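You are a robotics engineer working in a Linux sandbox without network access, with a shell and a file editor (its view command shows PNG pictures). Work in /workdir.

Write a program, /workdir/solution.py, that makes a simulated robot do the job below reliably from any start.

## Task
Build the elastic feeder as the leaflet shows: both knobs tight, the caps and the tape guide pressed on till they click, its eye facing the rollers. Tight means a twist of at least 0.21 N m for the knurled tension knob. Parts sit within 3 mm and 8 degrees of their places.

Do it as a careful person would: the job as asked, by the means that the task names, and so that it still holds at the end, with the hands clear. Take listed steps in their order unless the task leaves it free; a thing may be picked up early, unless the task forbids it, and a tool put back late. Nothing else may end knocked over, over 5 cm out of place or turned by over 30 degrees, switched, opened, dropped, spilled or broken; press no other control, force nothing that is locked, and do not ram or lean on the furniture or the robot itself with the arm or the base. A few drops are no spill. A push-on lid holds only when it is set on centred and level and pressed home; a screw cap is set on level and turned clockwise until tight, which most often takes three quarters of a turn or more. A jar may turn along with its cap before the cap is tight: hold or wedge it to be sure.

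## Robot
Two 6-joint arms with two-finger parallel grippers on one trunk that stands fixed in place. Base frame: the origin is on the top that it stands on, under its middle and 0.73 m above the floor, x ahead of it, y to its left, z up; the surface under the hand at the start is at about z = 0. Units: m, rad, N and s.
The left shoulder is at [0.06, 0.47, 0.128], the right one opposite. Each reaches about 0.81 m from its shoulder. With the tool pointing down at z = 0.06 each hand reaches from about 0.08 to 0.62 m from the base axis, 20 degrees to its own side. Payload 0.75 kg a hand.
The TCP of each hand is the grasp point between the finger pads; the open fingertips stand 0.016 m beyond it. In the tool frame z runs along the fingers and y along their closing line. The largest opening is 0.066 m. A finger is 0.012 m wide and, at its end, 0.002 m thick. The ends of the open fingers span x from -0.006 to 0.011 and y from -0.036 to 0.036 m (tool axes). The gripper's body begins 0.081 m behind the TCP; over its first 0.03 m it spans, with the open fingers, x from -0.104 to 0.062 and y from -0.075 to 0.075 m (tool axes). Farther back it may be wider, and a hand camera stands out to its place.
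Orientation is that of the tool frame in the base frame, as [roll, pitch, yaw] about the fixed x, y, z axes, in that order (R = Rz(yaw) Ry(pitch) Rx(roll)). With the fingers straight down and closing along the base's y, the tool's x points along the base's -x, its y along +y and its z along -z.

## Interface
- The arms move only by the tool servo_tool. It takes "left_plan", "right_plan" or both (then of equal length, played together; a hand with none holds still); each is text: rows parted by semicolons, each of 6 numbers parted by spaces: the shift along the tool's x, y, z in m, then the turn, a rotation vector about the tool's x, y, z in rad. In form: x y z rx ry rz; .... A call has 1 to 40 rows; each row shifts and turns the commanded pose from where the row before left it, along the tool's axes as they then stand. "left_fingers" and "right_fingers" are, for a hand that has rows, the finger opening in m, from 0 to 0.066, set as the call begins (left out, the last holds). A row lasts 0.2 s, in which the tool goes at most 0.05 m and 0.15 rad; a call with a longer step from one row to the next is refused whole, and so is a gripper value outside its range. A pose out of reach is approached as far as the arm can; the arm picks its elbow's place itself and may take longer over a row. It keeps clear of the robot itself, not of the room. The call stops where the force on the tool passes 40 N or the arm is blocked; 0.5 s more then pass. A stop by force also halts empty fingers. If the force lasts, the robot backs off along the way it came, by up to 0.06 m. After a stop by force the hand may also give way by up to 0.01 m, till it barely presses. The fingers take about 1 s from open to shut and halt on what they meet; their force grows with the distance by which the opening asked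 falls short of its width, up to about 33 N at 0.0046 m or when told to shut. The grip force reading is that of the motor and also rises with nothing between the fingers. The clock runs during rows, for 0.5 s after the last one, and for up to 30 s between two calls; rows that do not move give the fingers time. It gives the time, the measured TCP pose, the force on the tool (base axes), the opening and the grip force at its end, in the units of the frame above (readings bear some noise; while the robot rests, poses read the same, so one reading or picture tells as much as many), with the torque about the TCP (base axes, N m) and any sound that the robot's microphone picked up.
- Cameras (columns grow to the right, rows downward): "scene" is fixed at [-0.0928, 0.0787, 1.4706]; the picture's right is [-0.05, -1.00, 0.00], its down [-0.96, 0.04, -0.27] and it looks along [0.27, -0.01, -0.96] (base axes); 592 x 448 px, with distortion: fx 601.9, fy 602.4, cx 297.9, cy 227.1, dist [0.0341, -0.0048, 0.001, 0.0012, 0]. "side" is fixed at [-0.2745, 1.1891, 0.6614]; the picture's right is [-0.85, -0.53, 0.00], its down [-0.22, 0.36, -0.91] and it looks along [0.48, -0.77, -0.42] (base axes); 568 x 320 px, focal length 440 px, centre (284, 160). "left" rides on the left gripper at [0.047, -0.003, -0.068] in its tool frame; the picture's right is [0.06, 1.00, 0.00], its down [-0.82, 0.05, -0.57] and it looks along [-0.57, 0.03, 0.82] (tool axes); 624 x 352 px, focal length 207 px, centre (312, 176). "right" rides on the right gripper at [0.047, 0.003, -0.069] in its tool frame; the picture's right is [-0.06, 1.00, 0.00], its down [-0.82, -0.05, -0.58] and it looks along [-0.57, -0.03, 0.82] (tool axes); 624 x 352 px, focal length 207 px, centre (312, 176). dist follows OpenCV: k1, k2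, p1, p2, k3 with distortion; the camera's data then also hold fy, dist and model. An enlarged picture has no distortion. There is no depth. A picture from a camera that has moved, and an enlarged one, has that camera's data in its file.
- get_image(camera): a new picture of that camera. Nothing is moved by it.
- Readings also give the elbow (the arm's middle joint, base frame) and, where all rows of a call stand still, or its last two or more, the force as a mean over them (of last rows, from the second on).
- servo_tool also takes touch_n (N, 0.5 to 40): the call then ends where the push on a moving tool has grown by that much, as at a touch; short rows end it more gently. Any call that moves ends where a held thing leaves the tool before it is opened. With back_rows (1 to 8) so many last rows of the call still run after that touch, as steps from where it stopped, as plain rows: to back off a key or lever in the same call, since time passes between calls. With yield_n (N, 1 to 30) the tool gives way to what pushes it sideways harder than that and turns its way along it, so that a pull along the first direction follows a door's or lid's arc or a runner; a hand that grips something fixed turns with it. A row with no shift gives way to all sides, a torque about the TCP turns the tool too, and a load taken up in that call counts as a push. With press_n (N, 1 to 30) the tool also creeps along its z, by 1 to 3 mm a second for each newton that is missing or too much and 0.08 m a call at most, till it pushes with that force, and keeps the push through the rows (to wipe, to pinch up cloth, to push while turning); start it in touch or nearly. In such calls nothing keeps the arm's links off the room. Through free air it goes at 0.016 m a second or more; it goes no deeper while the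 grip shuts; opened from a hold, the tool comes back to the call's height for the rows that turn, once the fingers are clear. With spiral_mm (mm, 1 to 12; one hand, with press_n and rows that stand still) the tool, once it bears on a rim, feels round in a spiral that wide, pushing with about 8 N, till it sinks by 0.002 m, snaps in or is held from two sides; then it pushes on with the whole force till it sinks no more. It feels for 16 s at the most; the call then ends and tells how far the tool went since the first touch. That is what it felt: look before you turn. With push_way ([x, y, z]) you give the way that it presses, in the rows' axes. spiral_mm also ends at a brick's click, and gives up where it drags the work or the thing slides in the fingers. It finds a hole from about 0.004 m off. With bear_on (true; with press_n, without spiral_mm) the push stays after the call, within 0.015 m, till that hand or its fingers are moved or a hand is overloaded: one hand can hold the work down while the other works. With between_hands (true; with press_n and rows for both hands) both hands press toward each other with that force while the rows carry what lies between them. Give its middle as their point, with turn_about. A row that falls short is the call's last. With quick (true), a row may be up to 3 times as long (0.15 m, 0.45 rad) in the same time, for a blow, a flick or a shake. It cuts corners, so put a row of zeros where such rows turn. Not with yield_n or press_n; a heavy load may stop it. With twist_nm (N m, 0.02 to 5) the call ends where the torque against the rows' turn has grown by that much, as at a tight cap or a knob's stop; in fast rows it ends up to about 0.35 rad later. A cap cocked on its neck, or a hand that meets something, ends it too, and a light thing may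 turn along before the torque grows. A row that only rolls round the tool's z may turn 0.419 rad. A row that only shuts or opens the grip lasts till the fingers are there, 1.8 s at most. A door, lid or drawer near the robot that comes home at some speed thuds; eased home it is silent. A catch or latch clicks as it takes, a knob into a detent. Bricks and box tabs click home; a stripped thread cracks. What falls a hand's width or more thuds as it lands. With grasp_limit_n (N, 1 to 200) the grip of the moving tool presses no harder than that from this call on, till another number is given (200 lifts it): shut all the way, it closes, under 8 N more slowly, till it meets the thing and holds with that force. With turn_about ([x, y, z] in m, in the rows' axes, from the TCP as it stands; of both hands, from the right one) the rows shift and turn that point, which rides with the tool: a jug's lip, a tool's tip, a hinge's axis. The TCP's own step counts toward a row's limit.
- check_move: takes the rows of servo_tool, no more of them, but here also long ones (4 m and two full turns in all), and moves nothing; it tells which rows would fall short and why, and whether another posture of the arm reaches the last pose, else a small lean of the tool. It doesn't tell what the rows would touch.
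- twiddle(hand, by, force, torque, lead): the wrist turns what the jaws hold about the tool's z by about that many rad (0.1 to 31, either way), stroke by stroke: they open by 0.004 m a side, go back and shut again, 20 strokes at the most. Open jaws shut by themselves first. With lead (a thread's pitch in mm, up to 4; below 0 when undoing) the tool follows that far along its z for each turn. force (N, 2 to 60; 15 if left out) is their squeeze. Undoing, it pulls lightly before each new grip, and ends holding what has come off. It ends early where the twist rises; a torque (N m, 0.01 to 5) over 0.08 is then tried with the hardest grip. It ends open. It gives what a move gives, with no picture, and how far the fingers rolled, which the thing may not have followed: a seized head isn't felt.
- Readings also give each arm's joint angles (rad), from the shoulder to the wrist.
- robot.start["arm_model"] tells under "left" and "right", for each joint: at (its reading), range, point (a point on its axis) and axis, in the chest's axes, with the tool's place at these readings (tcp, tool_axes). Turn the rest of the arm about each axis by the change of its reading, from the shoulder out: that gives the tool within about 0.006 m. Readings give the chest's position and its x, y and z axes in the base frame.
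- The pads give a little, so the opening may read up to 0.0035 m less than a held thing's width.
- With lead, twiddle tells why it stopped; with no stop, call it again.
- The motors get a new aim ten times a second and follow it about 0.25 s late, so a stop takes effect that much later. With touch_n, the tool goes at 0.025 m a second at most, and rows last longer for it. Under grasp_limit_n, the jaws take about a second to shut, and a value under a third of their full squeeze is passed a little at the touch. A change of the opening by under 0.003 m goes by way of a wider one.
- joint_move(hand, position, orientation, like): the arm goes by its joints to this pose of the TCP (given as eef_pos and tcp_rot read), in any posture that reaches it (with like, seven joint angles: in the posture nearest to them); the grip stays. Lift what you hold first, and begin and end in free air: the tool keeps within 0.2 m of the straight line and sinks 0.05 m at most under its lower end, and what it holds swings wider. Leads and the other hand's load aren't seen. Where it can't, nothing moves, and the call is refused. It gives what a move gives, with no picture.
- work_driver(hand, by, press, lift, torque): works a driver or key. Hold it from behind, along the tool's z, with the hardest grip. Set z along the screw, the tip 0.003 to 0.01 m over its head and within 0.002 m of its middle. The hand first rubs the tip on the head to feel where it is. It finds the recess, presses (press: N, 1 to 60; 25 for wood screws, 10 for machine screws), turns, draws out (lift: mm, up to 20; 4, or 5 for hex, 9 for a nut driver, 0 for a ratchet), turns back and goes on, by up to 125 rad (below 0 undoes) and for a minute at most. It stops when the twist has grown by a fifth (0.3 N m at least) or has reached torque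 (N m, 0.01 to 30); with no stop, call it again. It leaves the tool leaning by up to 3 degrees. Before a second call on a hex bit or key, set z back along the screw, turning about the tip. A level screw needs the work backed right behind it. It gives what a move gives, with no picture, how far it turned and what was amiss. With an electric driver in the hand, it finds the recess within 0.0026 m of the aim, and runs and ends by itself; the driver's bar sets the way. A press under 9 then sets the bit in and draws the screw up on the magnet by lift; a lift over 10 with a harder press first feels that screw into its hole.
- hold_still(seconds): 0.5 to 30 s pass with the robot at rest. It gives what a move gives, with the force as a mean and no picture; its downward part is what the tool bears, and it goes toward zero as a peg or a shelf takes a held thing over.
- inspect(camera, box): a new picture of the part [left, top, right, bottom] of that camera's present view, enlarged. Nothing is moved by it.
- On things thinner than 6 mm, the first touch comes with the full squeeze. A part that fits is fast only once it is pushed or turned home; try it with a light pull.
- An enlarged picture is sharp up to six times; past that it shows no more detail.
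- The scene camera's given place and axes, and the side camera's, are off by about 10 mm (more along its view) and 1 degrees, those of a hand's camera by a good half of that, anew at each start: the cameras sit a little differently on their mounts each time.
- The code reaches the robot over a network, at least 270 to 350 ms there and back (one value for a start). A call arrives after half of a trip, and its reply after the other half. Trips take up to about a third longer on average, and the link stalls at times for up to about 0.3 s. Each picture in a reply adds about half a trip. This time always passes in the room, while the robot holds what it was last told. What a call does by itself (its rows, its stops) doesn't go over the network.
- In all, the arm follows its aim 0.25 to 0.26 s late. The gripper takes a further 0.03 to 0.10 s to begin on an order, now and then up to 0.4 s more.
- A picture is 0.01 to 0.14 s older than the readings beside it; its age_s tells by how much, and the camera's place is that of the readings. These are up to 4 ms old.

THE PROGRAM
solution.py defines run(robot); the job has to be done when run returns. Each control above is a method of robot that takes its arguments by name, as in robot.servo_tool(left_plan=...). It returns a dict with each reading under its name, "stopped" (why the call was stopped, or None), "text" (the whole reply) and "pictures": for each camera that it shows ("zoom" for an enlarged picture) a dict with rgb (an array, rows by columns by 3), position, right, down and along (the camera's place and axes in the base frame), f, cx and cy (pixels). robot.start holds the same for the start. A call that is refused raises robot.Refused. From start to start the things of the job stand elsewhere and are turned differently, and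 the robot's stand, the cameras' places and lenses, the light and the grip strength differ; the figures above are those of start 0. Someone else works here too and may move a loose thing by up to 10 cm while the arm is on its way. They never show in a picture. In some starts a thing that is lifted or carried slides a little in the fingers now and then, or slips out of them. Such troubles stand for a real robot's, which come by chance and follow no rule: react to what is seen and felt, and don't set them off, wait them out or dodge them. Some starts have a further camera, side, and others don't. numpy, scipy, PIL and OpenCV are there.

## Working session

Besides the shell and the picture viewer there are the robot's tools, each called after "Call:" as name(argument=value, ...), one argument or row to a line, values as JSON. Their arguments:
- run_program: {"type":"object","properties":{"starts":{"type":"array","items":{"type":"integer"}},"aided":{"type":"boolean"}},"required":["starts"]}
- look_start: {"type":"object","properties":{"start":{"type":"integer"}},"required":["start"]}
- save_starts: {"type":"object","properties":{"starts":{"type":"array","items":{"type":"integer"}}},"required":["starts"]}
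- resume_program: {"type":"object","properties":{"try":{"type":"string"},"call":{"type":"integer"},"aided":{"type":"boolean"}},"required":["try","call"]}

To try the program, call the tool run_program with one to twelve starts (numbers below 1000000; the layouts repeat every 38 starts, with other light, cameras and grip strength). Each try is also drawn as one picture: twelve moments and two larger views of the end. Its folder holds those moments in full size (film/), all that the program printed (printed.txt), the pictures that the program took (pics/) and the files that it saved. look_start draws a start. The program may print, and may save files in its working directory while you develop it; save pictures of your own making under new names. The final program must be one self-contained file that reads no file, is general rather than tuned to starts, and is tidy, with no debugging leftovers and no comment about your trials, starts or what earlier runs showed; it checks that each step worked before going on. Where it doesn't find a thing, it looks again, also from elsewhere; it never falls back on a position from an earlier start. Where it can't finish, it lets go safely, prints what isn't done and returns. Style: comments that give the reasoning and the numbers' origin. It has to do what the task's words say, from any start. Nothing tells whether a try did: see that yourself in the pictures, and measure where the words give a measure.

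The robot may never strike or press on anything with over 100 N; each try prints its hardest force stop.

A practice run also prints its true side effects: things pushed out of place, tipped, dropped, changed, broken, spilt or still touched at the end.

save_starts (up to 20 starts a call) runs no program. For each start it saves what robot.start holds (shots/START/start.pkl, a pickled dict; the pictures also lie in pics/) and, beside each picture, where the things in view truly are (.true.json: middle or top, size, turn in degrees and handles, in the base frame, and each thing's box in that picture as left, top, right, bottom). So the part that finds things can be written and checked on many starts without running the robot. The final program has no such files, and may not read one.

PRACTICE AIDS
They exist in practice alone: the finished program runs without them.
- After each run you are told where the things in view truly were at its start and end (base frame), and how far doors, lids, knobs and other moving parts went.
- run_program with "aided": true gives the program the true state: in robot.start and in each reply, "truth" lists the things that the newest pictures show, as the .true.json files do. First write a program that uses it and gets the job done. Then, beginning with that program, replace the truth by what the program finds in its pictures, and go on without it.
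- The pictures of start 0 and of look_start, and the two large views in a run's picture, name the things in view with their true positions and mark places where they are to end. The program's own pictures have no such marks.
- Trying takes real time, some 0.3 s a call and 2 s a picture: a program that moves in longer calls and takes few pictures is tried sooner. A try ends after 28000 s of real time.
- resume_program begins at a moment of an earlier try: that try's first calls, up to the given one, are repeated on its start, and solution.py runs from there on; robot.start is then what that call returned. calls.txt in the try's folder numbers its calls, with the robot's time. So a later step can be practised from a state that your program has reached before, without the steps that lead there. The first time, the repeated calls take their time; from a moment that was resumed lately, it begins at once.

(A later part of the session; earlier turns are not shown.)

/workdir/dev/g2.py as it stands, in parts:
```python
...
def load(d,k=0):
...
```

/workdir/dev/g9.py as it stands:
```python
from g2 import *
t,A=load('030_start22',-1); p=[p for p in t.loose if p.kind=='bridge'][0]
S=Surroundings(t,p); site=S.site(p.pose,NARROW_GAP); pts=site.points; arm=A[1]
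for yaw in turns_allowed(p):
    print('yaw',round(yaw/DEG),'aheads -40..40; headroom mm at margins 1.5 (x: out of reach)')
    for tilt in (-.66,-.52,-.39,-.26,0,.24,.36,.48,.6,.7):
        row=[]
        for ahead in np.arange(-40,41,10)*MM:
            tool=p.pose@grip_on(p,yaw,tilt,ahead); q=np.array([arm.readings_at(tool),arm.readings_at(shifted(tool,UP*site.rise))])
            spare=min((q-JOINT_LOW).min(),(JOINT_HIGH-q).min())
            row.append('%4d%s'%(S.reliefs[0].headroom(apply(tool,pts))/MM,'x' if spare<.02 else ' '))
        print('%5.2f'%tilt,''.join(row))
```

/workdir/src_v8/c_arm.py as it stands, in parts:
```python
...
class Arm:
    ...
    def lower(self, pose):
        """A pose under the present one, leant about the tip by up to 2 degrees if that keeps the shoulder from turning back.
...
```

```bash
cd /workdir; sed -n 1,380p src/h_work.py
```

```text
# ---------------------------------------------------------------- doing the job

class Setback(Exception):
    """Something went wrong that a fresh attempt can mend."""


class Unfinished(Exception):
    """The job can't go on."""


# At this height the fingertips, and whatever they hold, are above the finished feeder.
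CLEAR = 0.17
# The knobs' thread: its pitch, and more turning (rad) than its 39 rad of length can take.
PITCH, LONGEST_TURN = 1.25 * MM, 60


def is_tight(twists):
    """Whether these readings of a knob's twist, each good to 0.03 N m, show more than the 0.21 N m asked.

    Up to 0.06 N m of a reading is the wrist's friction. The aim is 0.35 N m, but weak fingers begin to slip there.
    """
    return len(twists) >= 3 and np.mean(sorted(twists)[-3:]) > (0.35 if len(twists) < 10 else 0.3)


def resting(arm, aside=False):
    """Where an idle hand waits: out of the other's way, or (aside) out of the scene camera's view as well."""
    sign = np.sign(SHOULDER[arm.side][1])
    return pointing_down((0.12, 0.76 * sign, 0.3), 1.36 * sign) if aside else pointing_down((0.33, 0.5 * sign, 0.3), 0)


class Job:
    # Views of the base (back, height, yaw, tilt) that differ enough to tell the joints' offsets apart.
    VIEWS = [(0.1, 0.24, 0, 0), (0.1, 0.2, 1.3, 0), (0.1, 0.2, -1.3, 0), (0.02, 0.17, 0, 0.45), (0.2, 0.2, 0, 0.3)]
    # Spots (angle outward and distance from a shoulder) whose views together cover all that the arm can reach.
    SPOTS = [(0.3, 0.34), (0.2, 0.56), (-0.3, 0.56), (-0.5, 0.3), (-0.75, 0.56), (-1.2, 0.45)]

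    def __init__(self, robot):
        self.calibration = Calibration()
        self.arms = [Arm(robot, side, self.calibration) for side in SHOULDER]
        self.overview, self.table = Overview(robot), Table(self.calibration)
        self.base_lost = False
        self.hint = None  # where a part that has gone missing was last known to be
        self.done = []

    # ------------------------------------------------------------ moving

    def check(self, arm):
        if arm.load and arm.width < 1.5 * MM:
            raise Setback("the %s slipped out" % arm.load.kind)
        if arm.hitch or np.linalg.norm((arm.pose - arm.aimed_pose)[:3, 3]) > 0.02:
            arm.lost = True
            raise Setback("the %s arm was held up: %s" % (arm.side, arm.hitch or "it didn't arrive"))

    def lift(self, arm):
        """Takes a hand straight up out of whatever it is among."""
        if arm.aimed_pose[2, 3] < CLEAR - 5 * MM:
            arm.rise(CLEAR - arm.aimed_pose[2, 3])
        if arm.lost:
            arm.jump(arm.aimed_pose)

    def travel(self, arm, goal, fingers=None):
        """Takes a hand over everything on the table to goal, after the other has made room."""
        other = self.arms[arm is self.arms[0]]
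        if abs(other.pose[1, 3]) < 0.45 or other.pose[2, 3] < 0.25:
            self.move(other, resting(other))
        self.move(arm, goal, fingers)

    def move(self, arm, goal, fingers=None):
        if arm.lost:
            self.lift(arm)
        points = hand_points(arm.width, fingers or arm.width)
        if arm.load:
            points = np.vstack([points, apply(inverse(arm.grip), hull(arm.load.shape))])
        roomy, tight = (self.table.relief(margin, [arm.load]) for margin in (15 * MM, 2 * MM))
        arm.land(goal, route(arm, goal, points, roomy, tight), fingers)
        self.check(arm)

    def clear_view(self):
        for arm in self.arms:
            if np.linalg.norm((arm.pose - resting(arm, aside=True))[:3, 3]) > 0.08:
                self.travel(arm, resting(arm, aside=True))
        return self.overview.look()

    def view_of(self, arm, point, back, height, yaw=0.0, tilt=0.0):
        """A tool pose whose camera looks at point from the shoulder's side, drawn in until it is free and in reach."""
        way, relief, points = heading(point - SHOULDER[arm.side]), self.table.relief(15 * MM), hand_points(0.066)
        for back in back + np.arange(0, 0.4, 0.02):
            pose = pointing_down((*(point - about_z(way)[:, 0] * back)[:2], height), way + yaw, tilt)
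            if arm.reaches(pose) and relief.headroom(apply(pose, points)) > 0.015:
                return pose
        return None

    def sweep(self, near=None):
        """Pictures from the hands, with the area that each shows well; first those closest to near."""
        spots = [(arm, SHOULDER[arm.side] + about_z(angle * np.sign(SHOULDER[arm.side][1]))[:, 0] * reach)
                 for arm in self.arms for angle, reach in self.SPOTS]
        if near is not None:
            spots.sort(key=lambda spot: np.linalg.norm((spot[1] - near)[:2]))
        for arm, spot in spots:
            yield self.look_down(arm, spot), around(spot, 0.2)

    def look_down(self, arm, spot):
        pose = self.view_of(arm, spot, 0.1, 0.22)
        self.travel(arm, resting(arm) if pose is None else pose, fingers=0.066)
        return arm.look()

    def nearest_arm(self, position):
        return min(self.arms, key=lambda arm: np.linalg.norm(position - SHOULDER[arm.side]))

    # ------------------------------------------------------------ getting to know the table

    def base_in(self, picture):
        """The base's pose in this picture's camera, the right way round, or None."""
        place = find_base(picture)
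        spread = np.diag([0.02, 0.02, 0.03, 0.02, 0.02, 0.05]) ** 2
        fit = place is not None and fit_base(picture, inverse(picture.pose) @ on_table(*place), spread, 30)
        verdict = lettering(picture, fit[0]) if fit else 0
        #D dbg('base_in', place, verdict)
        if abs(verdict) < 0.08:
            return None
        return fit[0] if verdict > 0 else fit[0] @ frame(turn=about_z(np.pi))

    def locate_base(self):
        """Finds the base anew: in the scene picture, else with the hands."""
        for picture, _ in chain([(self.clear_view(), AREA)], self.sweep(np.array([0.25, 0, 0]))):
            pose = self.base_in(picture)
            if pose is not None:
                pose = picture.pose @ pose
                return self.calibration.place_base([*pose[:2, 3], heading(pose[:, 0])], 0.02)
        raise Unfinished("the feeder base isn't to be found")

    def calibrate(self, arm):
        """Looks at the base from several sides until the arm's errors are known; returns the pictures."""
        for _ in range(3):
            pictures = []
            for view in self.VIEWS:
                pose = self.view_of(arm, self.calibration.base[:3, 3], *view)
                if pose is not None:
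                    self.travel(arm, pose, fingers=0.066)
                    picture = arm.look()
                    if self.calibration.see_base(arm.side, arm.q, picture, 60 if len(pictures) < 3 else 14) is not None:
                        pictures.append((picture, arm.q))
            if len(pictures) >= len(self.VIEWS) - 1:
                for picture, q in pictures:
                    picture.pose = self.calibration.camera(arm.side, q)
                return [picture for picture, _ in pictures]
            self.locate_base()
        raise Unfinished("the %s hand can't make out the base" % arm.side)

    def prepare(self):
        for arm in self.arms:
            arm.jump(resting(arm))
        self.locate_base()
        pictures = [picture for arm in self.arms for picture in self.calibrate(arm)]
        whole = self.clear_view()
        pose = self.base_in(whole)
        if pose is not None:
            correction = self.calibration.base @ inverse(pose) @ inverse(whole.pose)
            # A camera is a few centimetres and degrees off at most; more would mean that the base has moved.
            shift = np.linalg.norm((whole.pose @ pose - self.calibration.base)[:3, 3])
            if shift < 0.06 and np.linalg.norm(turn_of(correction)) < 6 * DEG:
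                self.overview.correction, whole.pose = correction, correction @ whole.pose
        self.table.leaflet = find_leaflet(pictures + [whole])
        #D dbg('leaflet', None if self.table.leaflet is None else self.table.leaflet[:2, 3])
        for picture in self.overview.tiles(whole, places_in(AREA, 0.02)):
            self.table.absorb(picture)
        # Every part is also something to keep clear of, so all are sought before any is touched.
        for picture in pictures:
            if self.table.missing():
                self.table.absorb(picture, around(self.calibration.base[:3, 3], 0.25))
        if self.table.missing():
            for picture, area in self.sweep():
                self.table.absorb(picture, area)
                if not self.table.missing():
                    break
        #D dbg('missing', self.table.missing())
        for part in self.table.loose:
            part.doubtful = False
        return True

    def search(self, found, near):
        """Looks again until found(): from above the place near, then everywhere, each time less strictly."""
        def looks():
            if near is not None:
                # A part may have been moved by 0.1 m, and one that is dropped can bounce about as far.
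                picture = self.look_down(self.nearest_arm(near), near)
                yield from ((picture, around(near, 0.18), 0), (picture, around(near, 0.12), 0.45))
            for lenience in (0, 0.2, 0.45):
                whole = self.clear_view()
                for area in ([] if near is None else [around(near, 0.12)]) + [AREA]:
                    for picture in self.overview.tiles(whole, places_in(area, 0.02)):
                        yield picture, AREA, lenience
                yield from ((*look, lenience) for look in self.sweep(near))

        for look in looks():
            self.table.absorb(*look)
            if found():
                return

    # ------------------------------------------------------------ close looks

    def see_loose(self, arm, part, slack):
        """A loose part's pose from an enlarged picture; a part that isn't there is struck off."""
        picture, lean = arm.zoom_on(part.shape, part.pose @ attitude(part.shape, part.lean), slack + 4 * MM), part.lean
        score, pose, place = *fit_resting(picture, part.shape, part.pose, lean, slack), part.pose
        # Far from the base the calibration can be off in height by nearly a centimetre. A much better fit shows that.
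        for other in [shifted(part.pose, UP * level * MM) for level in (-8, -4, 4, 8)] if score < 0.55 else []:
            fit = fit_resting(picture, part.shape, other, lean, slack)
            if fit[0] > max(score, 0.6):
                score, pose, place = *fit, other
        if part.doubtful or score < CRISP:
            # Taken for upright, a fallen part seems to be up to 2 cm from where it is.
            picture, part.doubtful = arm.zoom_on(part.shape, part.pose, 0.03), False
            fits = [(*fit_resting(picture, part.shape, place @ frame(turn=about_z(yaw)), other, 0.02), other)
                    for other in part.shape.leans for yaw in (ROUND[::2] if other == ON_SIDE else [0])]
            #D dbg('leans', part.kind, [round(max(f[0] for f in fits if f[2] == o), 2) for o in part.shape.leans], np.round([f[0] for f in fits if f[2] == ON_SIDE], 2)); KEEP.setdefault('exam', []).append((picture.n, part.kind, part.pose))
            # It is the lesser harm to turn an upright part over in vain.
            score, pose, part.lean = max(fits, key=lambda fit: fit[0] + 0.05 * (fit[2] == ON_HEAD))
        #D before = part.pose; note_fit('table', part, picture, pose @ attitude(part.shape, part.lean), score, 0)
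        # Of so many ways to lie, one fits anything a little.
        if score < CRISP + 0.12 * bool(part.lean):
            self.table.loose.remove(part)
            self.table.refuted.append(part)
            #D dbg('measure', part.kind, 'FAILED', round(score, 2))
            raise Setback("the %s isn't where it was seen" % part.kind)
        part.seen(picture, pose)
        #D dbg('measure', part.kind, ((part.pose - before)[:2, 3] / MM).round(1), 'yaw', round(heading(part.pose[:, 0]) / DEG), 'z', round((picture.pose @ pose)[2, 3] / MM, 1), round(score, 2))
        if part.lean != lean:
            raise Setback("the %s isn't the way up that was thought" % part.kind)
        # The height as this camera sees it is the one that fits this hand.
        return frame((picture.pose @ pose)[:3, 3], part.pose[:3, :3])

    def see_load(self, arm):
        """Measures how the held part sits in the fingers, where it may have slid or tipped; False if it can't."""
        part, grip, best = arm.load, arm.grip, CRISP
        # Shutting shifts a part between the fingers. After that it can only slide along the pads or turn between them.
        if part.crispness:
            near = [0.4 * MM, 0.4 * MM, 1 * MM, 0.008, 0.015, 0.01 * (part.kind == "bridge")]
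        else:
            near = [1 * MM, 2 * MM, 0.6 * MM, 0.01, 0.015, 0.03 * (part.kind == "bridge")]
        far = [0.01, near[1], 0.01, near[3], 0.5, near[5]]
        usual = max(0.45, 0.85 * part.crispness)
        for reach, sideways, lean, spread in ((2 * MM, 2 * MM, 3 * DEG, near), (9 * MM, 1 * MM, 33 * DEG, far)):
            picture = arm.zoom_on(part.shape, arm.pose @ inverse(grip), reach + 3 * MM)
            tool = inverse(picture.pose) @ arm.pose
            steps = steps_of(span(reach, MM), span(sideways, MM), span(reach, MM), 0, span(lean, 3 * DEG), 0)
            pose, score = fit_shape(picture, part.shape, tool @ inverse(grip), steps, spread, grip @ frame((0, 0, 8 * MM)))
            #D note_fit('hand', part, picture, pose, score, 0); d = six_of(grip @ inverse(tool) @ pose); dbg('load', part.kind, ((inverse(tool) @ pose)[:3, 3] / MM).round(1), 'moved', (d[:3] / MM).round(1), (d[3:] / DEG).round(1), round(score, 2))
            if score > best:
                pose = turn_to_eye(picture, pose, 20 * DEG) if part.kind == "guide" else pose
                # Each look builds on the last, so the frame is made square again, or rounding errors would multiply.
                arm.grip = small(six_of(inverse(pose) @ tool))
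                part.crispness, best = score, score + 0.03
            if score > usual:
                break
        return best > CRISP

    def see_base(self, arm):
        """The base's pose as this hand sees it now; what is left of the arm's errors is then the same for both."""
        picture = arm.look()
        self.calibration.loosen_base(0.3 * MM)
        pose = self.calibration.see_base(arm.side, arm.q, picture, 14)
        if pose is None:
            self.base_lost = True
            raise Setback("the base isn't where it was")
        return self.calibration.camera(arm.side, arm.q) @ pose

    def see_on_pin(self, arm, part, base, highest):
        """A part's frame on the base if it shows on its pin with its foot no higher than that, else None."""
        step, lowest = part.step, part.step.seat[2, 3] - 3 * MM
        middle = base @ step.at((lowest + highest) / 2)
        picture = arm.zoom_on(part.shape, middle, (highest - lowest) / 3 + 4 * MM)
        # The pin holds it to within half a millimetre sideways.
        steps = steps_of(span(0.6 * MM, 0.6 * MM), span(0.6 * MM, 0.6 * MM), span((highest - lowest) / 2, 0.7 * MM), 0, 0, 0)
        pose, score = fit_shape(picture, part.shape, inverse(picture.pose) @ middle, steps,
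                                [0.4 * MM, 0.4 * MM, 0.1, 0.005, 0.005, 0.005 * (part.kind == "bridge")])
        found = inverse(base) @ picture.pose @ (turn_to_eye(picture, pose, 90 * DEG) if part.kind == "guide" else pose)
        #D note_fit('pin', part, picture, pose, score, 0, inverse(picture.pose) @ base @ step.seat); dbg('on pin', part.kind, ((found - step.seat)[:3, 3] / MM).round(1), 'yaw %.1f' % (heading(found[:, 0]) / DEG), round(score, 2))
        # What lies under a part has edges much like its own, the rollers' for the bridge most of all.
        if score < (0.6 if part.kind == "bridge" else 0.39) or np.linalg.norm((found - step.seat)[:2, 3]) > 3 * MM:
            return None
        return frame(found[:3, 3], about_z(heading(found[:, 0])))

    # ------------------------------------------------------------ taking and putting down

    def grasp(self, arm, part, grip, pose, locate):
        """Lines the open fingers up just over a part, goes down and shuts them.

        locate() measures the part's pose anew; the last one is returned.
        """
        for _ in range(3):
            for _ in range(3):
                if not arm.settle(shifted(pose @ grip, UP * (rise_over(part) + 6 * MM)), 1.2 * MM):
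                    break
                self.check(arm)
                pose = locate()
            arm.jump(arm.lower(pose @ grip))
            if 1.2 * MM < -arm.miss(pose @ grip)[2] < 6 * MM and not arm.hitch:
                arm.jump(arm.lower(shifted(arm.aimed_pose, UP * arm.miss(pose @ grip)[2])))
            self.check(arm)
            # A little too high, the fingertips may be on the table; on a part they would be 6 mm too high at least.
            outward, sideways, up, _ = arm.miss(pose @ grip)
            if np.hypot(outward, sideways) < 2.5 * MM and abs(up) < 3.5 * MM:
                break
            arm.rise(rise_over(part) + 0.012)
        else:
            raise Setback("the fingers don't get down round the %s" % part.kind)
        self.shut_on(arm, part)
        arm.load, arm.grip, part.crispness = part, inverse(pose) @ arm.pose, 0.0
        return pose

    def shut_on(self, arm, part):
        opening = arm.width
        arm.set_fingers(0)
        if not arm.holds(part):
            arm.set_fingers(opening)
            raise Setback("the fingers missed the %s" % part.kind)

    def pick(self, carry, winding):
        arm, part = carry.arm, carry.part
        planned = part.pose
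        above = shifted(part.pose @ carry.grip, UP * max(rise_over(part) + 0.03, 0.065))
        self.travel(arm, above, opening_for(part, carry.source.gap))
        self.table.absorb(arm.look(), around(part.position, 0.1))
        if part not in self.table.loose:
            raise Setback("the %s has gone" % part.kind)
        pose = self.see_loose(arm, part, 10 * MM)
        if part.winding != winding:
            raise Setback("this spool isn't the %s one" % winding)
        site = Surroundings(self.table, part).site(part.pose, carry.source.gap)
        turned = abs(turn_of(inverse(planned) @ part.pose)[2])
        if site.cost(arm, carry.grip) > carry.source.cost(arm, carry.grip) + 2.5 or turned > 0.3:
            raise Setback("things lie otherwise than planned")
        self.grasp(arm, part, carry.grip, pose, lambda: self.see_loose(arm, part, 4 * MM))
        self.table.loose.remove(part)
        # From here on the frame is the part's own, turned so that it ends square with its target's.
        arm.grip, part.lean = inverse(attitude(part.shape, part.lean)) @ frame(turn=about_z(carry.spin)) @ arm.grip, 0
        self.see_load(arm)

    def release(self, arm, gap):
        """Lets go. The push is taken off first, or the hand would lurch down as it opens."""
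        part = arm.load
        arm.ease()
        arm.load = None
        arm.set_fingers(opening_for(part, gap))

    def put_down(self, arm, site, grip):
        """Puts the held part down at a site, with the hand as the grip that was planned for there has it."""
        part, place, tool = arm.load, site.pose[:3, 3], site.pose @ grip
        # Something may have been moved there. The view is from the side, since the load hides what is under it.
        view = self.view_of(arm, place, 0.12, 0.2, yaw=np.copysign(1.3, -arm.aim[5]))
        if view is not None:
            self.travel(arm, view)
            self.table.absorb(arm.look(), around(place, 0.03))
            if self.table.relief(8 * MM, [part]).headroom(apply(site.pose, part.shape.foot)) < 0:
                raise Setback("the place for the %s is taken" % part.kind)
        self.travel(arm, shifted(tool, UP * 0.07))
        self.see_load(arm)
        # A part that has tipped in the fingers is levelled if there is room for that; else it rights itself on the table.
        if np.linalg.norm(turn_of(inverse(grip) @ arm.grip)) < 0.6 and np.isfinite(site.cost(arm, arm.grip)):
            tool = site.pose @ arm.grip
        tool = shifted(tool, -UP * apply(tool, np.vstack([TIPS, apply(inverse(arm.grip), hull(part.shape))]))[:, 2].min())
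        arm.land(shifted(tool, UP * 0.012))
        self.check(arm)
        arm.go(arm.lower(tool), step=4 * MM, rest=1)
        arm.push(3)
        if (arm.pose - tool)[2, 3] > 6 * MM:
            raise Setback("the %s didn't get down to the table" % part.kind)
        part.left_at(arm.pose @ inverse(arm.grip))
        self.release(arm, site.gap)
        self.table.loose.append(part)
        arm.rise(rise_over(part) + 0.02)

    def put_aside(self, arm):
        """Puts the held part down at whichever free place nearby suits the way that it is held."""
        part = arm.load
        self.table.assign(part, None)
        sites = Surroundings(self.table, part).free_sites([arm.pose[:3, 3], SHOULDER[arm.side]])
```

```bash
cd /workdir; sed -n 381,701p src/h_work.py; ls runs | tail -12; ls runs/030_start22 runs/030_start22/pics | head -40
```

```text
        options = [(site.cost(arm, grip) + surcharge, yaw, site, grip) for site in sites
                   for yaw in ([0, np.pi] if part.kind in ORIENTED else np.arange(0, 360, 20) * DEG)
                   for grip, surcharge in ((frame(turn=about_z(yaw)) @ arm.grip, 0),
                                           (grip_on(part, yaw + yaw_of(arm.grip), 0), 10))]
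        cost, yaw, site, grip = min(options, key=lambda option: option[0], default=(np.inf, 0, None, None))
        if not np.isfinite(cost):
            raise Unfinished("there is no place to put the %s down" % part.kind)
        arm.grip = frame(turn=about_z(yaw)) @ arm.grip
        self.put_down(arm, site, grip)

    # ------------------------------------------------------------ fitting a part

    def offset(self, arm, step):
        """Looks at the held part and the base: the base's pose, the part's worst miss sideways, and its height."""
        if not self.see_load(arm):
            raise Setback("the %s can't be made out in the hand" % step.kind)
        base = self.see_base(arm)
        pose, bores = inverse(base) @ arm.pose @ inverse(arm.grip), arm.load.shape.bores * [1, 1, 0]
        miss = np.linalg.norm((apply(pose, bores) - apply(step.seat, bores))[:, :2], axis=1).max()
        #D dbg('offset', ((pose - step.seat)[:2, 3] / MM).round(2), 'miss %.2f' % (miss / MM), 'over entry %.1f' % ((pose[2, 3] - step.entry) / MM), (turn_of(pose) / DEG).round(1))
        return base, miss, pose[2, 3]

    @staticmethod
    def felt_height(arm, base):
        return (inverse(base) @ arm.pose @ inverse(arm.grip))[2, 3]

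    def line_up(self, arm, step, aside):
        """Brings the held part to 6 mm over its pin's tip, and aside; returns the base's pose, or None if it isn't in line."""
        # A bore is 0.5 mm wider in radius than its pin, and the bevels lead in as much again.
        for within in np.array([0.6, 0.6, 0.6, 0.6, 0.8, 0.8, 1.0]) * MM:
            base = self.offset(arm, step)[0]
            seated = base @ step.at(step.rest) @ arm.grip
            room = self.table.relief(0, [arm.load]).headroom(apply(seated, hand_points(arm.width)))
            if not arm.reaches(seated) or room < -5 * MM:
                raise Setback("the %s sits too badly in the fingers" % step.kind)
            if not arm.settle(shifted(base @ step.at(step.entry + 6 * MM) @ arm.grip, aside), within):
                return base
            self.check(arm)
        return None

    def thread(self, arm, step):
        """Lines the held part up over its pin and lowers it onto the tip; returns the base's pose."""
        self.table.assign(arm.load, step)
        self.hint = apply(self.calibration.base, step.at(0)[:3, 3])
        self.travel(arm, self.calibration.base @ step.at(step.entry + 0.018) @ arm.grip)
        for push in (1.2, 2.4, -0.4):
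            # A push on a bevel makes the arm give way sideways, so the aim lies against that by a newton or two.
            # While it sinks, the hand also creeps on by 0.2 mm the way that the waist last turned.
            aside = -push * arm.give - about_z(arm.aim[0])[:, 1] * 0.2 * MM
            base = self.line_up(arm, step, aside)
            if base is None:
                continue
            # On the tip it would stay 6 mm short; the arm is soft enough for that to do no harm.
            arm.jump(arm.lower(shifted(base @ step.at(step.entry - 6 * MM) @ arm.grip, aside)))
            self.check(arm)
            blocked = self.felt_height(arm, base) > step.entry - 2 * MM
            #D dbg('entered', step.kind, '%.1f' % ((self.felt_height(arm, base) - step.entry) / MM), 'BLOCKED' if blocked else '')
            # A click in the pause for a picture would go unheard.
            if step.clicks and not blocked:
                return base
            base, miss, height = self.offset(arm, step)
            # A knob sinks only half as far as the others, so it has to be better in line to count as on.
            margin = (1.6 if step.kind == "knob" else 3) * MM
            if miss < margin and height < step.entry - margin:
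                return base
            arm.rise(0.018)
            self.check(arm)
        raise Setback("the %s won't go onto the pin" % step.kind)

    def pass_ledge(self, arm, step, base):
        """Takes the held part from a spindle's thread onto its shank; False if it stays caught on the ledge between."""
        def at(height, aside=0.0):
            return shifted(base @ step.at(LEDGE + height) @ arm.grip, aside)

        way = []
        for first in np.arange(7) * 1.2:
            arm.follow(arm.path_through([*way, arm.lower(at(-5 * MM))], 4 * MM), rest=1)
            #D dbg('ledge', step.kind, round(first / 1.2), '%.1f' % ((self.felt_height(arm, base) - LEDGE) / MM))
            if arm.hitch or self.felt_height(arm, base) < LEDGE - 2.5 * MM:
                return not arm.hitch
            # It only passes within 0.5 mm of the middle. So it is lifted off, and swept across the middle in a star
            # while it sinks slowly; each point is held for two rows, since the arm follows a row late.
            star = [at(height, about_z(first + 2.75 * k)[:, 0] * 2 * MM) for k, height in enumerate(np.linspace(1, -2.5, 7) * MM)]
            way = [at(2 * MM), *np.repeat(star, 2, axis=0)]
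        return False

    def slide_down(self, arm, step, base):
        """Takes the held part down its pin; False if it sticks on the way."""
        if step.rest < LEDGE - 5 * MM < self.felt_height(arm, base) and not self.pass_ledge(arm, step, base):
            return False
        height = (inverse(base) @ arm.aimed_pose @ inverse(arm.grip))[2, 3]
        # The arm pushes with 1 to 3 N for each mm that it aims too low, so short stages keep a jam harmless.
        for stage in np.linspace(height, min(height, step.rest), int(abs(height - step.rest) / 0.016) + 2)[1:]:
            arm.go(arm.lower(base @ step.at(stage) @ arm.grip), step=4 * MM, rest=1)
            if self.felt_height(arm, base) > stage + 9 * MM or arm.hitch:
                return False
        return True

    def press(self, arm, step, base):
        """Slides the held part down, pushes it home and lets go; returns the height at which it was felt to stop."""
        arm.sounds.clear()
        if self.slide_down(arm, step, base):
            # It takes about 9 N to click; at 23 N the fingers slide.
            for force in [12, 20] if step.clicks else [3]:
                if "snap" not in arm.sounds[-1:] and not arm.hitch:
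                    arm.push(force)
        height = self.felt_height(arm, base)
        #D dbg('pressed', step.kind, 'height %.1f' % ((height - step.rest) / MM), arm.sounds)
        self.release(arm, NARROW_GAP)
        return height

    def confirm(self, arm, part, felt):
        """Sees that a part just let go is home, and takes the hand off it."""
        step = part.step
        seen = self.see_on_pin(arm, part, self.see_base(arm), max(felt, step.rest) + 8 * MM)
        arm.rise(max(step.entry - step.rest, part.shape.top) + 0.01)
        # With the pin through it a part can't have gone elsewhere, even if the picture shows it poorly. A knob can.
        if seen is None and step.kind == "knob" or (felt if seen is None else seen[2, 3]) > step.rest + 2.5 * MM:
            raise Setback("%s isn't down" % step)
        if seen is not None and step.kind == "guide" and abs(heading(seen[:, 0])) > 6 * DEG:
            raise Setback("the guide's eye doesn't face the rollers")
        if step.clicks and "snap" not in arm.sounds[-1:]:
            # What stays silent and down under two more full pushes has clicked unheard between two calls.
            part.silent_presses = 1 if arm.sounds else part.silent_presses + 1
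            if part.silent_presses < 3:
                raise Setback("%s hasn't clicked" % step)

    def visit(self, arm, part, grip, gap):
        """Brings the open hand over a part's pin; returns the base's pose and the part's frame on it."""
        step = part.step
        self.travel(arm, self.calibration.base @ step.at(step.entry + rise_over(part) + 0.012) @ grip, opening_for(part, gap))
        for _ in range(2):
            base = self.see_base(arm)
            seen = self.see_on_pin(arm, part, base, step.entry + 2 * MM)
            if seen is not None:
                return base, seen
            arm.land(shifted(arm.aimed_pose, UP * 0.02))
            self.check(arm)
        self.table.assign(part, None)
        raise Setback("the %s isn't on its pin" % part.kind)

    def retake(self, part):
        """Takes a fresh hold of a part that is on its pin but not known to be home; returns the arm and the base's pose."""
        site = Surroundings(self.table, part).pin_site(part.step)
        carry = Carry(self.arms, site, site)
        if not np.isfinite(carry.cost):
            raise Unfinished("no hand can get at %s" % part.step)
        base, seen = self.visit(carry.arm, part, carry.grip, NARROW_GAP)
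        pose = self.grasp(carry.arm, part, carry.grip, base @ seen, lambda: self.see_base(carry.arm) @ seen)
        return carry.arm, pose @ inverse(seen)

    # ------------------------------------------------------------ the knobs

    def stroke(self, arm, knob, tool, yaw, last, twists):
        """Turns the held knob from yaw toward last, or until it is tight; returns the yaw reached.

        tool(yaw) is the hand's pose. Twists that are felt are added to the list.
        """
        single_steps, most = 2, len(twists) + 12
        while yaw > last + 0.09 and not is_tight(twists) and len(twists) < most:
            # The twist grows by 0.7 N m per rad and fades at rest, so once it is felt it is read after every 0.08 rad.
            path = [arm.readings_at(tool(turn)) for turn in np.arange(yaw, last, -0.08)[1:36]]
            if single_steps:
                arm.follow(path[:1])
            else:
                arm.follow(path, twist_nm=0.14)
            yaw += wrap(yaw_of(arm.aimed_pose) - yaw_of(tool(yaw)))
            #D dbg('stroke', 'yaw %.2f' % yaw, 'twist %.3f' % arm.twist)
            if not arm.holds(knob):
                raise Setback("the fingers slid off the knob")
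            if arm.twist > 0.13:
                twists.append(arm.twist)
            single_steps = 3 if arm.hitch or arm.twist > 0.13 else max(single_steps - 1, 0)
        return yaw

    def tighten(self, knob):
        """Screws a knob down, stroke by stroke, until it is tight."""
        step, opening = knob.step, opening_for(knob, WIDE_GAP)
        plan = plan_strokes(self.table, self.arms, knob, self.calibration.base @ step.at(step.rest))
        if plan is None:
            raise Unfinished("no hand can turn %s" % step)
        arm, tilt, yaws = plan
        base, seen = self.visit(arm, knob, grip_on(knob, yaws[0], tilt), WIDE_GAP)
        height, turned, twists = min(seen[2, 3], step.rest), 0.0, []

        def tool(yaw, rise=0.0):
            # The knob is upright, however the base seems to lean.
            return frame(apply(base, step.at(height + rise)[:3, 3]), self.calibration.base[:3, :3]) @ grip_on(knob, yaw, tilt)

        while True:
            if turned > LONGEST_TURN or len(twists) > 60:
                raise Unfinished("%s doesn't get tight" % step)
            # The knob belongs on the axis that the wrist rolls round.
            for _ in range(4):
                base = self.see_base(arm)
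                if not arm.settle(tool(yaws[0]), 0.9 * MM):
                    break
                self.check(arm)
            self.shut_on(arm, knob)
            try:
                # Aiming a little low lets the hand follow the thread.
                yaw = self.stroke(arm, knob, lambda turn: tool(turn, -1.5 * MM), yaws[0], yaws[-1], twists)
            finally:
                arm.set_fingers(opening)
            turned += yaws[0] - yaw
            height = max(height - PITCH * (yaws[0] - yaw) / (2 * np.pi), step.seat[2, 3])
            #D dbg('turned %.2f' % turned, is_tight(twists), np.round(twists, 2))
            if is_tight(twists):
                break
            if arm.lost:
                self.travel(arm, tool(yaws[0], rise_over(knob) + 0.012))
            else:
                arm.land(tool(yaws[0]), [tool(turn, 4 * MM) for turn in yaws[yaws > yaw][::-3]])
                self.check(arm)
        seen = self.see_on_pin(arm, knob, self.see_base(arm), step.entry)
        arm.rise(rise_over(knob) + 0.02)
        if seen is not None and seen[2, 3] > step.seat[2, 3] + 3.5 * MM:
            raise Unfinished("%s is stiff before it is down" % step)

    # ------------------------------------------------------------ one step, with fresh attempts

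    def fetch(self, step):
        """Picks up a part for this step; returns the arm, or None if it was only put within the other hand's reach."""
        def candidates():
            return [part for part in self.table.loose if part.kind == step.kind and part.winding == step.winding]

        # A spool that was only seen from above, where its flange hides the winding, is looked at first.
        hints = [part.position for part in self.table.loose if step.winding and part.kind == step.kind and not part.winding]
        # A dropped part is sought at once, even if its twin would do, since it may lie in the way.
        if not candidates() or step.kind in self.table.missing():
            self.search(lambda: candidates() and step.kind not in self.table.missing(), (hints + [self.hint])[0])
        if not candidates():
            raise Unfinished("the %s isn't to be found" % step.kind)
        cost, carry, direct = min((plan_step(self.table, self.arms, part, step) for part in candidates()),
                                  key=lambda plan: plan[0] - 10 * plan[1].part.score)
        part, self.hint = carry.part, carry.part.position
        if not np.isfinite(cost):
            self.table.absorb(self.look_down(self.nearest_arm(part.position), part.position), around(part.position, 0.15))
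            raise Setback("no hand can take the %s" % part.kind)
        #D dbg('==', step, carry.arm.side, 'cost %.1f' % cost, 'direct' if direct else 'via %s' % carry.target.pose[:2, 3], part.position[:2].round(3), 'tilt %.2f' % np.arccos(-carry.grip[2, 2]), 'lean %.1f' % part.lean)
        self.pick(carry, step.winding)
        return carry.arm if direct else self.put_down(carry.arm, carry.target, carry.last_grip)

    def attempt(self, step):
        """One go at a step, from however far it has got; True once the step is done."""
        part = next((part for part in self.table.fitted if part.step is step), None)
        if part is None:
            arm = self.fetch(step)
            if arm is None:
                return False
            part, base = arm.load, self.thread(arm, step)
            self.confirm(arm, part, self.press(arm, step, base))
        elif step.kind != "knob":
            arm, base = self.retake(part)
            self.confirm(arm, part, self.press(arm, step, base))
        if step.kind == "knob":
            self.tighten(part)
        return True

    def recover(self):
        """Frees both hands. What is still held is put down; what was dropped is sought by the next attempt."""
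        for arm in self.arms:
            self.lift(arm)
            if arm.load:
                arm.set_fingers(0)
                if arm.width < 1.5 * MM:
                    part, arm.load, self.hint = arm.load, None, arm.pose[:3, 3] * [1, 1, 0]
                    # Only what slips out right over its pin can have fallen onto it.
                    if part.step and np.linalg.norm((apply(self.calibration.base, part.step.seat[:3, 3]) - self.hint)[:2]) > 0.03:
                        self.table.assign(part, None)
        for arm in self.arms:
            if arm.load:
                self.put_aside(arm)
        if self.base_lost:
            self.locate_base()
            self.calibrate(self.nearest_arm(self.calibration.base[:3, 3]))
            self.base_lost = False

    def insist(self, action, troubled=False):
        """Repeats an action, with the hands freed after each setback, until it reports success."""
        reason, self.hint, self.table.mishaps = "a part is put down and taken up again without end", None, []
        for _ in range(20):
            try:
                if troubled:
                    self.recover()
                troubled = False
                if action():
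                    return
            except Setback as setback:
                #D dbg('SETBACK', setback)
                troubled, reason = True, setback
                self.table.mishaps += [arm.pose for arm in self.arms if arm.pose[2, 3] < 0.2]
        raise Unfinished(reason)

    def build(self):
        self.insist(self.prepare)
        for step in STEPS:
            self.insist(lambda: self.attempt(step))
            self.done.append(step)
            #D note_step(self, step)

    def stand_clear(self):
        """Puts down whatever is held and takes both hands away."""
        self.base_lost = False
        self.insist(self.clear_view, troubled=True)


def run(robot):
    job = Job(robot)
    #D KEEP['job'] = job
    try:
        job.build()
        print("The feeder is built.")
    except (Unfinished, robot.Refused) as reason:
        undone = [str(step) for step in STEPS if step not in job.done]
        #D undone = undone[:1]; dbg('UNFINISHED', reason)
        print("Stopped because %s. Not done: %s." % (reason, "; ".join(undone)))
    try:
        job.stand_clear()
    except (Unfinished, robot.Refused) as reason:
        print("The hands aren't clear: %s." % reason)
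028_start26
028_start27
029_start21
029_start25
030_start119
030_start121
030_start122
030_start131
030_start21
030_start22
030_start24
030_start25
runs/030_start22:
calls.txt
dbg.txt
film
film.png
log.pkl
pics
printed.txt
solution.py

runs/030_start22/pics:
000_left.json
000_left.png
000_right.json
000_right.png
000_scene.json
000_scene.png
000_side.json
000_side.png
001_left.json
001_left.png
002_right.json
002_right.png
012_scene.json
012_scene.png
017_left.json
017_left.png
021_left.json
021_left.png
025_left.json
025_left.png
029_left.json
029_left.png
033_left.json
033_left.png
041_right.json
041_right.png
045_right.json
045_right.png
049_right.json
```

View /workdir/runs/030_start22/pics/000_scene.png

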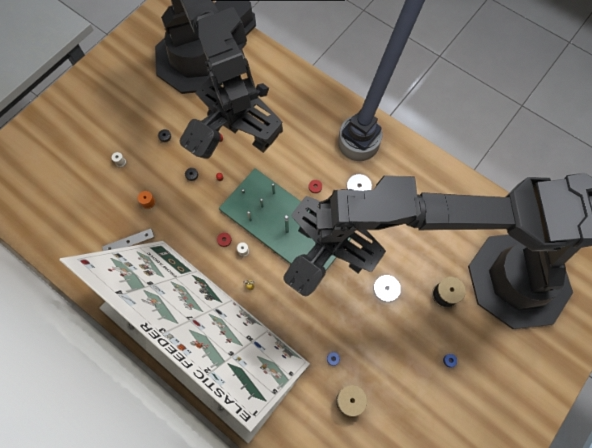

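```bash
cd /workdir; cat src/a_geom.py | sed -n 1,130p; ls shots | head -50; cat runs/030_start22/pics/000_scene.json | head -30
```

```text
"""Builds the elastic feeder in the leaflet's order, with two arms and their cameras.

The arms' readings are off by degrees and their joints stick, while a bore is only 0.5 mm wider in radius than its pin.
So each arm is first calibrated against the feeder's base, and before a part goes onto its pin, the part and the base are
measured by the same hand camera, so that what is left of that camera's error cancels. Each part is seen to be down
before the next is fetched, the caps and the guide are heard to click, and the knobs are turned until their twist is felt.
Whatever goes wrong raises a Setback: the hands are freed, and the step is tried again from what the cameras then show.

Lengths are in m and angles in rad unless a comment says otherwise; poses are in the robot's base frame.
"""
import re
from itertools import chain

import cv2
import numpy as np
from scipy.spatial.transform import Rotation

MM = 0.001
DEG = np.pi / 180
UP = np.array([0.0, 0.0, 1.0])


# ---------------------------------------------------------------- frames (4 x 4 matrices)

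def frame(position=(0, 0, 0), turn=None):
    T = np.eye(4)
    T[:3, 3] = position
    if turn is not None:
        T[:3, :3] = turn
    return T


def turn_by(vector):
    return cv2.Rodrigues(np.asarray(vector, float))[0]


def turn_of(R):
    return Rotation.from_matrix(R[:3, :3]).as_rotvec()


def about_y(angle):
    c, s = np.cos(angle), np.sin(angle)
    return np.array([[c, 0, s], [0, 1, 0], [-s, 0, c]])


def about_z(angle):
    c, s = np.cos(angle), np.sin(angle)
    return np.array([[c, -s, 0], [s, c, 0], [0, 0, 1]])


def small(six):
    """The frame that is shifted by six[:3] and turned by the vector six[3:]."""
    return frame(six[:3], turn_by(six[3:]))


def six_of(T):
    return np.r_[T[:3, 3], turn_of(T)]


def inverse(T):
    return frame(-T[:3, :3].T @ T[:3, 3], T[:3, :3].T)


def apply(T, points):
    return np.asarray(points) @ T[:3, :3].T + T[:3, 3]


def shifted(T, by):
    return frame(T[:3, 3] + by, T[:3, :3])


def on_table(x, y, yaw):
    return frame((x, y, 0), about_z(yaw))


def unit(v):
    return v / (np.linalg.norm(v, axis=-1, keepdims=True) + 1e-12)


def wrap(angle):
    return (angle + np.pi) % (2 * np.pi) - np.pi


def heading(v):
    return np.arctan2(v[1], v[0])


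def slope(function, x, step=1e-5):
    """Jacobian by differences."""
    y = function(x)
    return np.array([(function(x + d) - y) / step for d in np.eye(len(x)) * step]).T


# ---------------------------------------------------------------- the arms' geometry

# Link sizes as robot.start["arm_model"] gives them. The joints, in order: waist, shoulder, elbow,
# forearm roll, wrist bend, wrist roll.
SHOULDER = {"left": np.array([0.06, 0.47, 0.128]), "right": np.array([0.06, -0.47, 0.128])}
UPPER_ARM = np.array([0.06, 0.0, 0.3])
FOREARM, HAND = 0.3, 0.1997
# The joints' ranges less a margin for the readings' offsets; the elbow stays 0.2 rad short of straight.
JOINT_LOW = np.array([-2.9, -1.6, 0.40, -1.2, 0.35, -2.85])
JOINT_HIGH = np.array([2.9, 1.14, 2.95, 1.2, 2.10, 2.85])


def forward(side, q):
    R = about_z(q[0]) @ about_y(q[1])
    elbow = SHOULDER[side] + R @ UPPER_ARM
    R = R @ about_y(q[2])
    wrist = elbow + R[:, 2] * FOREARM
    R = R @ about_z(q[3]) @ about_y(q[4]) @ about_z(q[5])
    return frame(wrist + R[:, 2] * HAND, R)


def joints_for(side, T):
    """Elbow-up joint angles; for a pose out of reach, those of the stretched arm."""
    wrist = T[:3, 3] - T[:3, 2] * HAND - SHOULDER[side]
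    upper, lean = np.linalg.norm(UPPER_ARM), np.arctan2(UPPER_ARM[0], UPPER_ARM[2])
    bend = np.arccos(np.clip((wrist @ wrist - upper ** 2 - FOREARM ** 2) / (2 * upper * FOREARM), -1, 1))
    rise = np.arctan2(np.hypot(*wrist[:2]), wrist[2]) - np.arctan2(FOREARM * np.sin(bend), upper + FOREARM * np.cos(bend))
    M = (about_z(heading(wrist)) @ about_y(rise + bend)).T @ T[:3, :3]
    return np.array([heading(wrist), rise - lean, bend + lean, np.arctan2(M[1, 2], M[0, 2]),
                     np.arccos(np.clip(M[2, 2], -1, 1)), np.arctan2(M[2, 1], -M[2, 0])])


def pointing_down(position, yaw, tilt=0.0):
    """A tool pose: the hand camera looks toward yaw, and the fingers lean that way by tilt."""
    return frame(position, about_z(yaw) @ about_y(np.pi - tilt))


0
1
10
11
12
13
14
15
16
17
18
19
2
3
4
5
6
7
8
9
{"position": [0.57, 0.2485, 1.0685], "right": [-0.6296, 0.7769, 0.0], "down": [0.7315, 0.5928, -0.3369], "along": [-0.2618, -0.2121, -0.9415], "f": 503.1, "cx": 297.9, "cy": 227.1, "fy": 503.6, "dist": [0.0341, -0.0048, 0.001, 0.0012, 0], "model": "radial", "age_s": 0.119}
```

```bash
cd /workdir; ls shots/0 shots/0/pics; python - <<'E'
import json,glob
for k in range(20):
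    for f in glob.glob('shots/%d/pics/*scene.true.json'%k):
        d=json.load(open(f))
        items=d if isinstance(d,list) else d.get('things',d)
        for t in items:
            if 'leaf' in str(t.get('name','')).lower() or 'bridge' in str(t.get('name','')).lower(): print(k,{a:b for a,b in t.items() if a!='box'})
E
cd dev; python g9.py
```

```text
shots/0:
pics
start.pkl

shots/0/pics:
000_left.json
000_left.png
000_left.true.json
000_right.json
000_right.png
000_right.true.json
000_scene.json
000_scene.png
000_scene.true.json
000_side.json
000_side.png
000_side.true.json
0 {'name': 'roller bridge', 'centre': [0.208, -0.329, 0.005], 'size': [0.022, 0.112, 0.009], 'yaw': 16.0, 'tilt': 0, 'foot_top_z': [0.0, 0.009]}
1 {'name': 'roller bridge', 'centre': [0.281, -0.243, 0.005], 'size': [0.022, 0.112, 0.009], 'yaw': -23.0, 'tilt': 0, 'foot_top_z': [0.0, 0.009]}
2 {'name': 'roller bridge', 'centre': [0.32, -0.416, 0.005], 'size': [0.022, 0.112, 0.009], 'yaw': 2.0, 'tilt': 0, 'foot_top_z': [0.0, 0.009]}
3 {'name': 'roller bridge', 'centre': [0.352, -0.139, 0.005], 'size': [0.022, 0.112, 0.009], 'yaw': -75.0, 'tilt': 0, 'foot_top_z': [0.0, 0.009]}
4 {'name': 'roller bridge', 'centre': [0.343, -0.286, 0.005], 'size': [0.022, 0.112, 0.009], 'yaw': -168.0, 'tilt': 0, 'foot_top_z': [0.0, 0.009]}
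5 {'name': 'roller bridge', 'centre': [0.243, -0.026, 0.005], 'size': [0.022, 0.112, 0.009], 'yaw': 80.0, 'tilt': 0, 'foot_top_z': [0.0, 0.009]}
6 {'name': 'roller bridge', 'centre': [0.42, -0.394, 0.005], 'size': [0.022, 0.112, 0.009], 'yaw': -66.0, 'tilt': 0, 'foot_top_z': [0.0, 0.009]}
7 {'name': 'roller bridge', 'centre': [0.397, -0.186, 0.005], 'size': [0.022, 0.112, 0.009], 'yaw': -81.0, 'tilt': 0, 'foot_top_z': [0.0, 0.009]}
8 {'name': 'roller bridge', 'centre': [0.325, -0.158, 0.005], 'size': [0.022, 0.112, 0.009], 'yaw': -97.0, 'tilt': 0, 'foot_top_z': [0.0, 0.009]}
9 {'name': 'roller bridge', 'centre': [0.191, -0.053, 0.005], 'size': [0.022, 0.112, 0.009], 'yaw': 104.0, 'tilt': 0, 'foot_top_z': [0.0, 0.009]}
10 {'name': 'roller bridge', 'centre': [0.243, -0.369, 0.005], 'size': [0.022, 0.112, 0.009], 'yaw': 135.0, 'tilt': 0, 'foot_top_z': [0.0, 0.009]}
11 {'name': 'roller bridge', 'centre': [0.468, -0.322, 0.005], 'size': [0.022, 0.112, 0.009], 'yaw': 63.0, 'tilt': 0, 'foot_top_z': [0.0, 0.009]}
12 {'name': 'roller bridge', 'centre': [0.446, -0.417, 0.005], 'size': [0.022, 0.112, 0.009], 'yaw': 74.0, 'tilt': 0, 'foot_top_z': [0.0, 0.009]}
13 {'name': 'roller bridge', 'centre': [0.529, -0.4, 0.005], 'size': [0.022, 0.112, 0.009], 'yaw': -173.0, 'tilt': 0, 'foot_top_z': [0.0, 0.009]}
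14 {'name': 'roller bridge', 'centre': [0.3, -0.217, 0.005], 'size': [0.022, 0.112, 0.009], 'yaw': -103.0, 'tilt': 0, 'foot_top_z': [0.0, 0.009]}
15 {'name': 'roller bridge', 'centre': [0.435, -0.322, 0.005], 'size': [0.022, 0.112, 0.009], 'yaw': 128.0, 'tilt': 0, 'foot_top_z': [0.0, 0.009]}
16 {'name': 'roller bridge', 'centre': [0.501, -0.255, 0.005], 'size': [0.022, 0.112, 0.009], 'yaw': 98.0, 'tilt': 0, 'foot_top_z': [0.0, 0.009]}
17 {'name': 'roller bridge', 'centre': [0.369, -0.474, 0.005], 'size': [0.022, 0.112, 0.009], 'yaw': 10.0, 'tilt': 0, 'foot_top_z': [0.0, 0.009]}
18 {'name': 'roller bridge', 'centre': [0.189, -0.36, 0.005], 'size': [0.022, 0.112, 0.009], 'yaw': -7.0, 'tilt': 0, 'foot_top_z': [0.0, 0.009]}
19 {'name': 'roller bridge', 'centre': [0.25, -0.251, 0.005], 'size': [0.022, 0.112, 0.009], 'yaw': -100.0, 'tilt': 0, 'foot_top_z': [0.0, 0.009]}
yaw -90 aheads -40..40; headroom mm at margins 1.5 (x: out of reach)
-0.66 -145 -135 -130x-120x-110x   2x   2x   2x   2x
-0.52 -139 -135 -127 -123 -115 -111x   2x   2x   2x
-0.39 -134 -131 -103 -122 -119  -91 -109 -106x   1x
-0.26 -104 -126 -124 -122 -117 -115 -113  -88 -107 
 0.00  -50  -72  -93  -93 -114 -114 -114  -93 -114 
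 0.24  -25  -24  -45  -64  -86  -87 -107 -111 -112 
 0.36  -20  -29  -32  -42  -63  -66  -87 -105  -93 
 0.48  -24  -20  -35  -31  -42  -63  -67  -88 -105 
 0.60  -20  -30  -27  -34  -40  -47  -48  -69  -86 
 0.70  -22  -27  -37  -29  -37  -44  -52  -56  -72 
yaw 90 aheads -40..40; headroom mm at margins 1.5 (x: out of reach)
-0.66  -73  -68  -46  -43  -36  -28  -21  -29  -20 
-0.52  -90  -86  -65  -48  -38  -32  -35  -20  -23 
-0.39  -94  -88  -85  -64  -46  -27  -32  -29  -20 
-0.26 -111 -109  -90  -86  -67  -46  -43  -24  -25 
 0.00 -114 -114 -114  -93 -114  -93  -93  -72  -50 
 0.24 -109 -111  -91 -116 -118 -120 -124 -104 -103 
 0.36    1x-108 -111 -114 -119 -122 -125 -131 -112 
 0.48    1x   1x -84x-113 -117 -124 -128 -110 -139 
 0.60    0x   0x   0x-107x-116x-121 -130 -134 -143 
 0.70    0x   0x   0x   0x-110x-120x-130x-135 -146 
```

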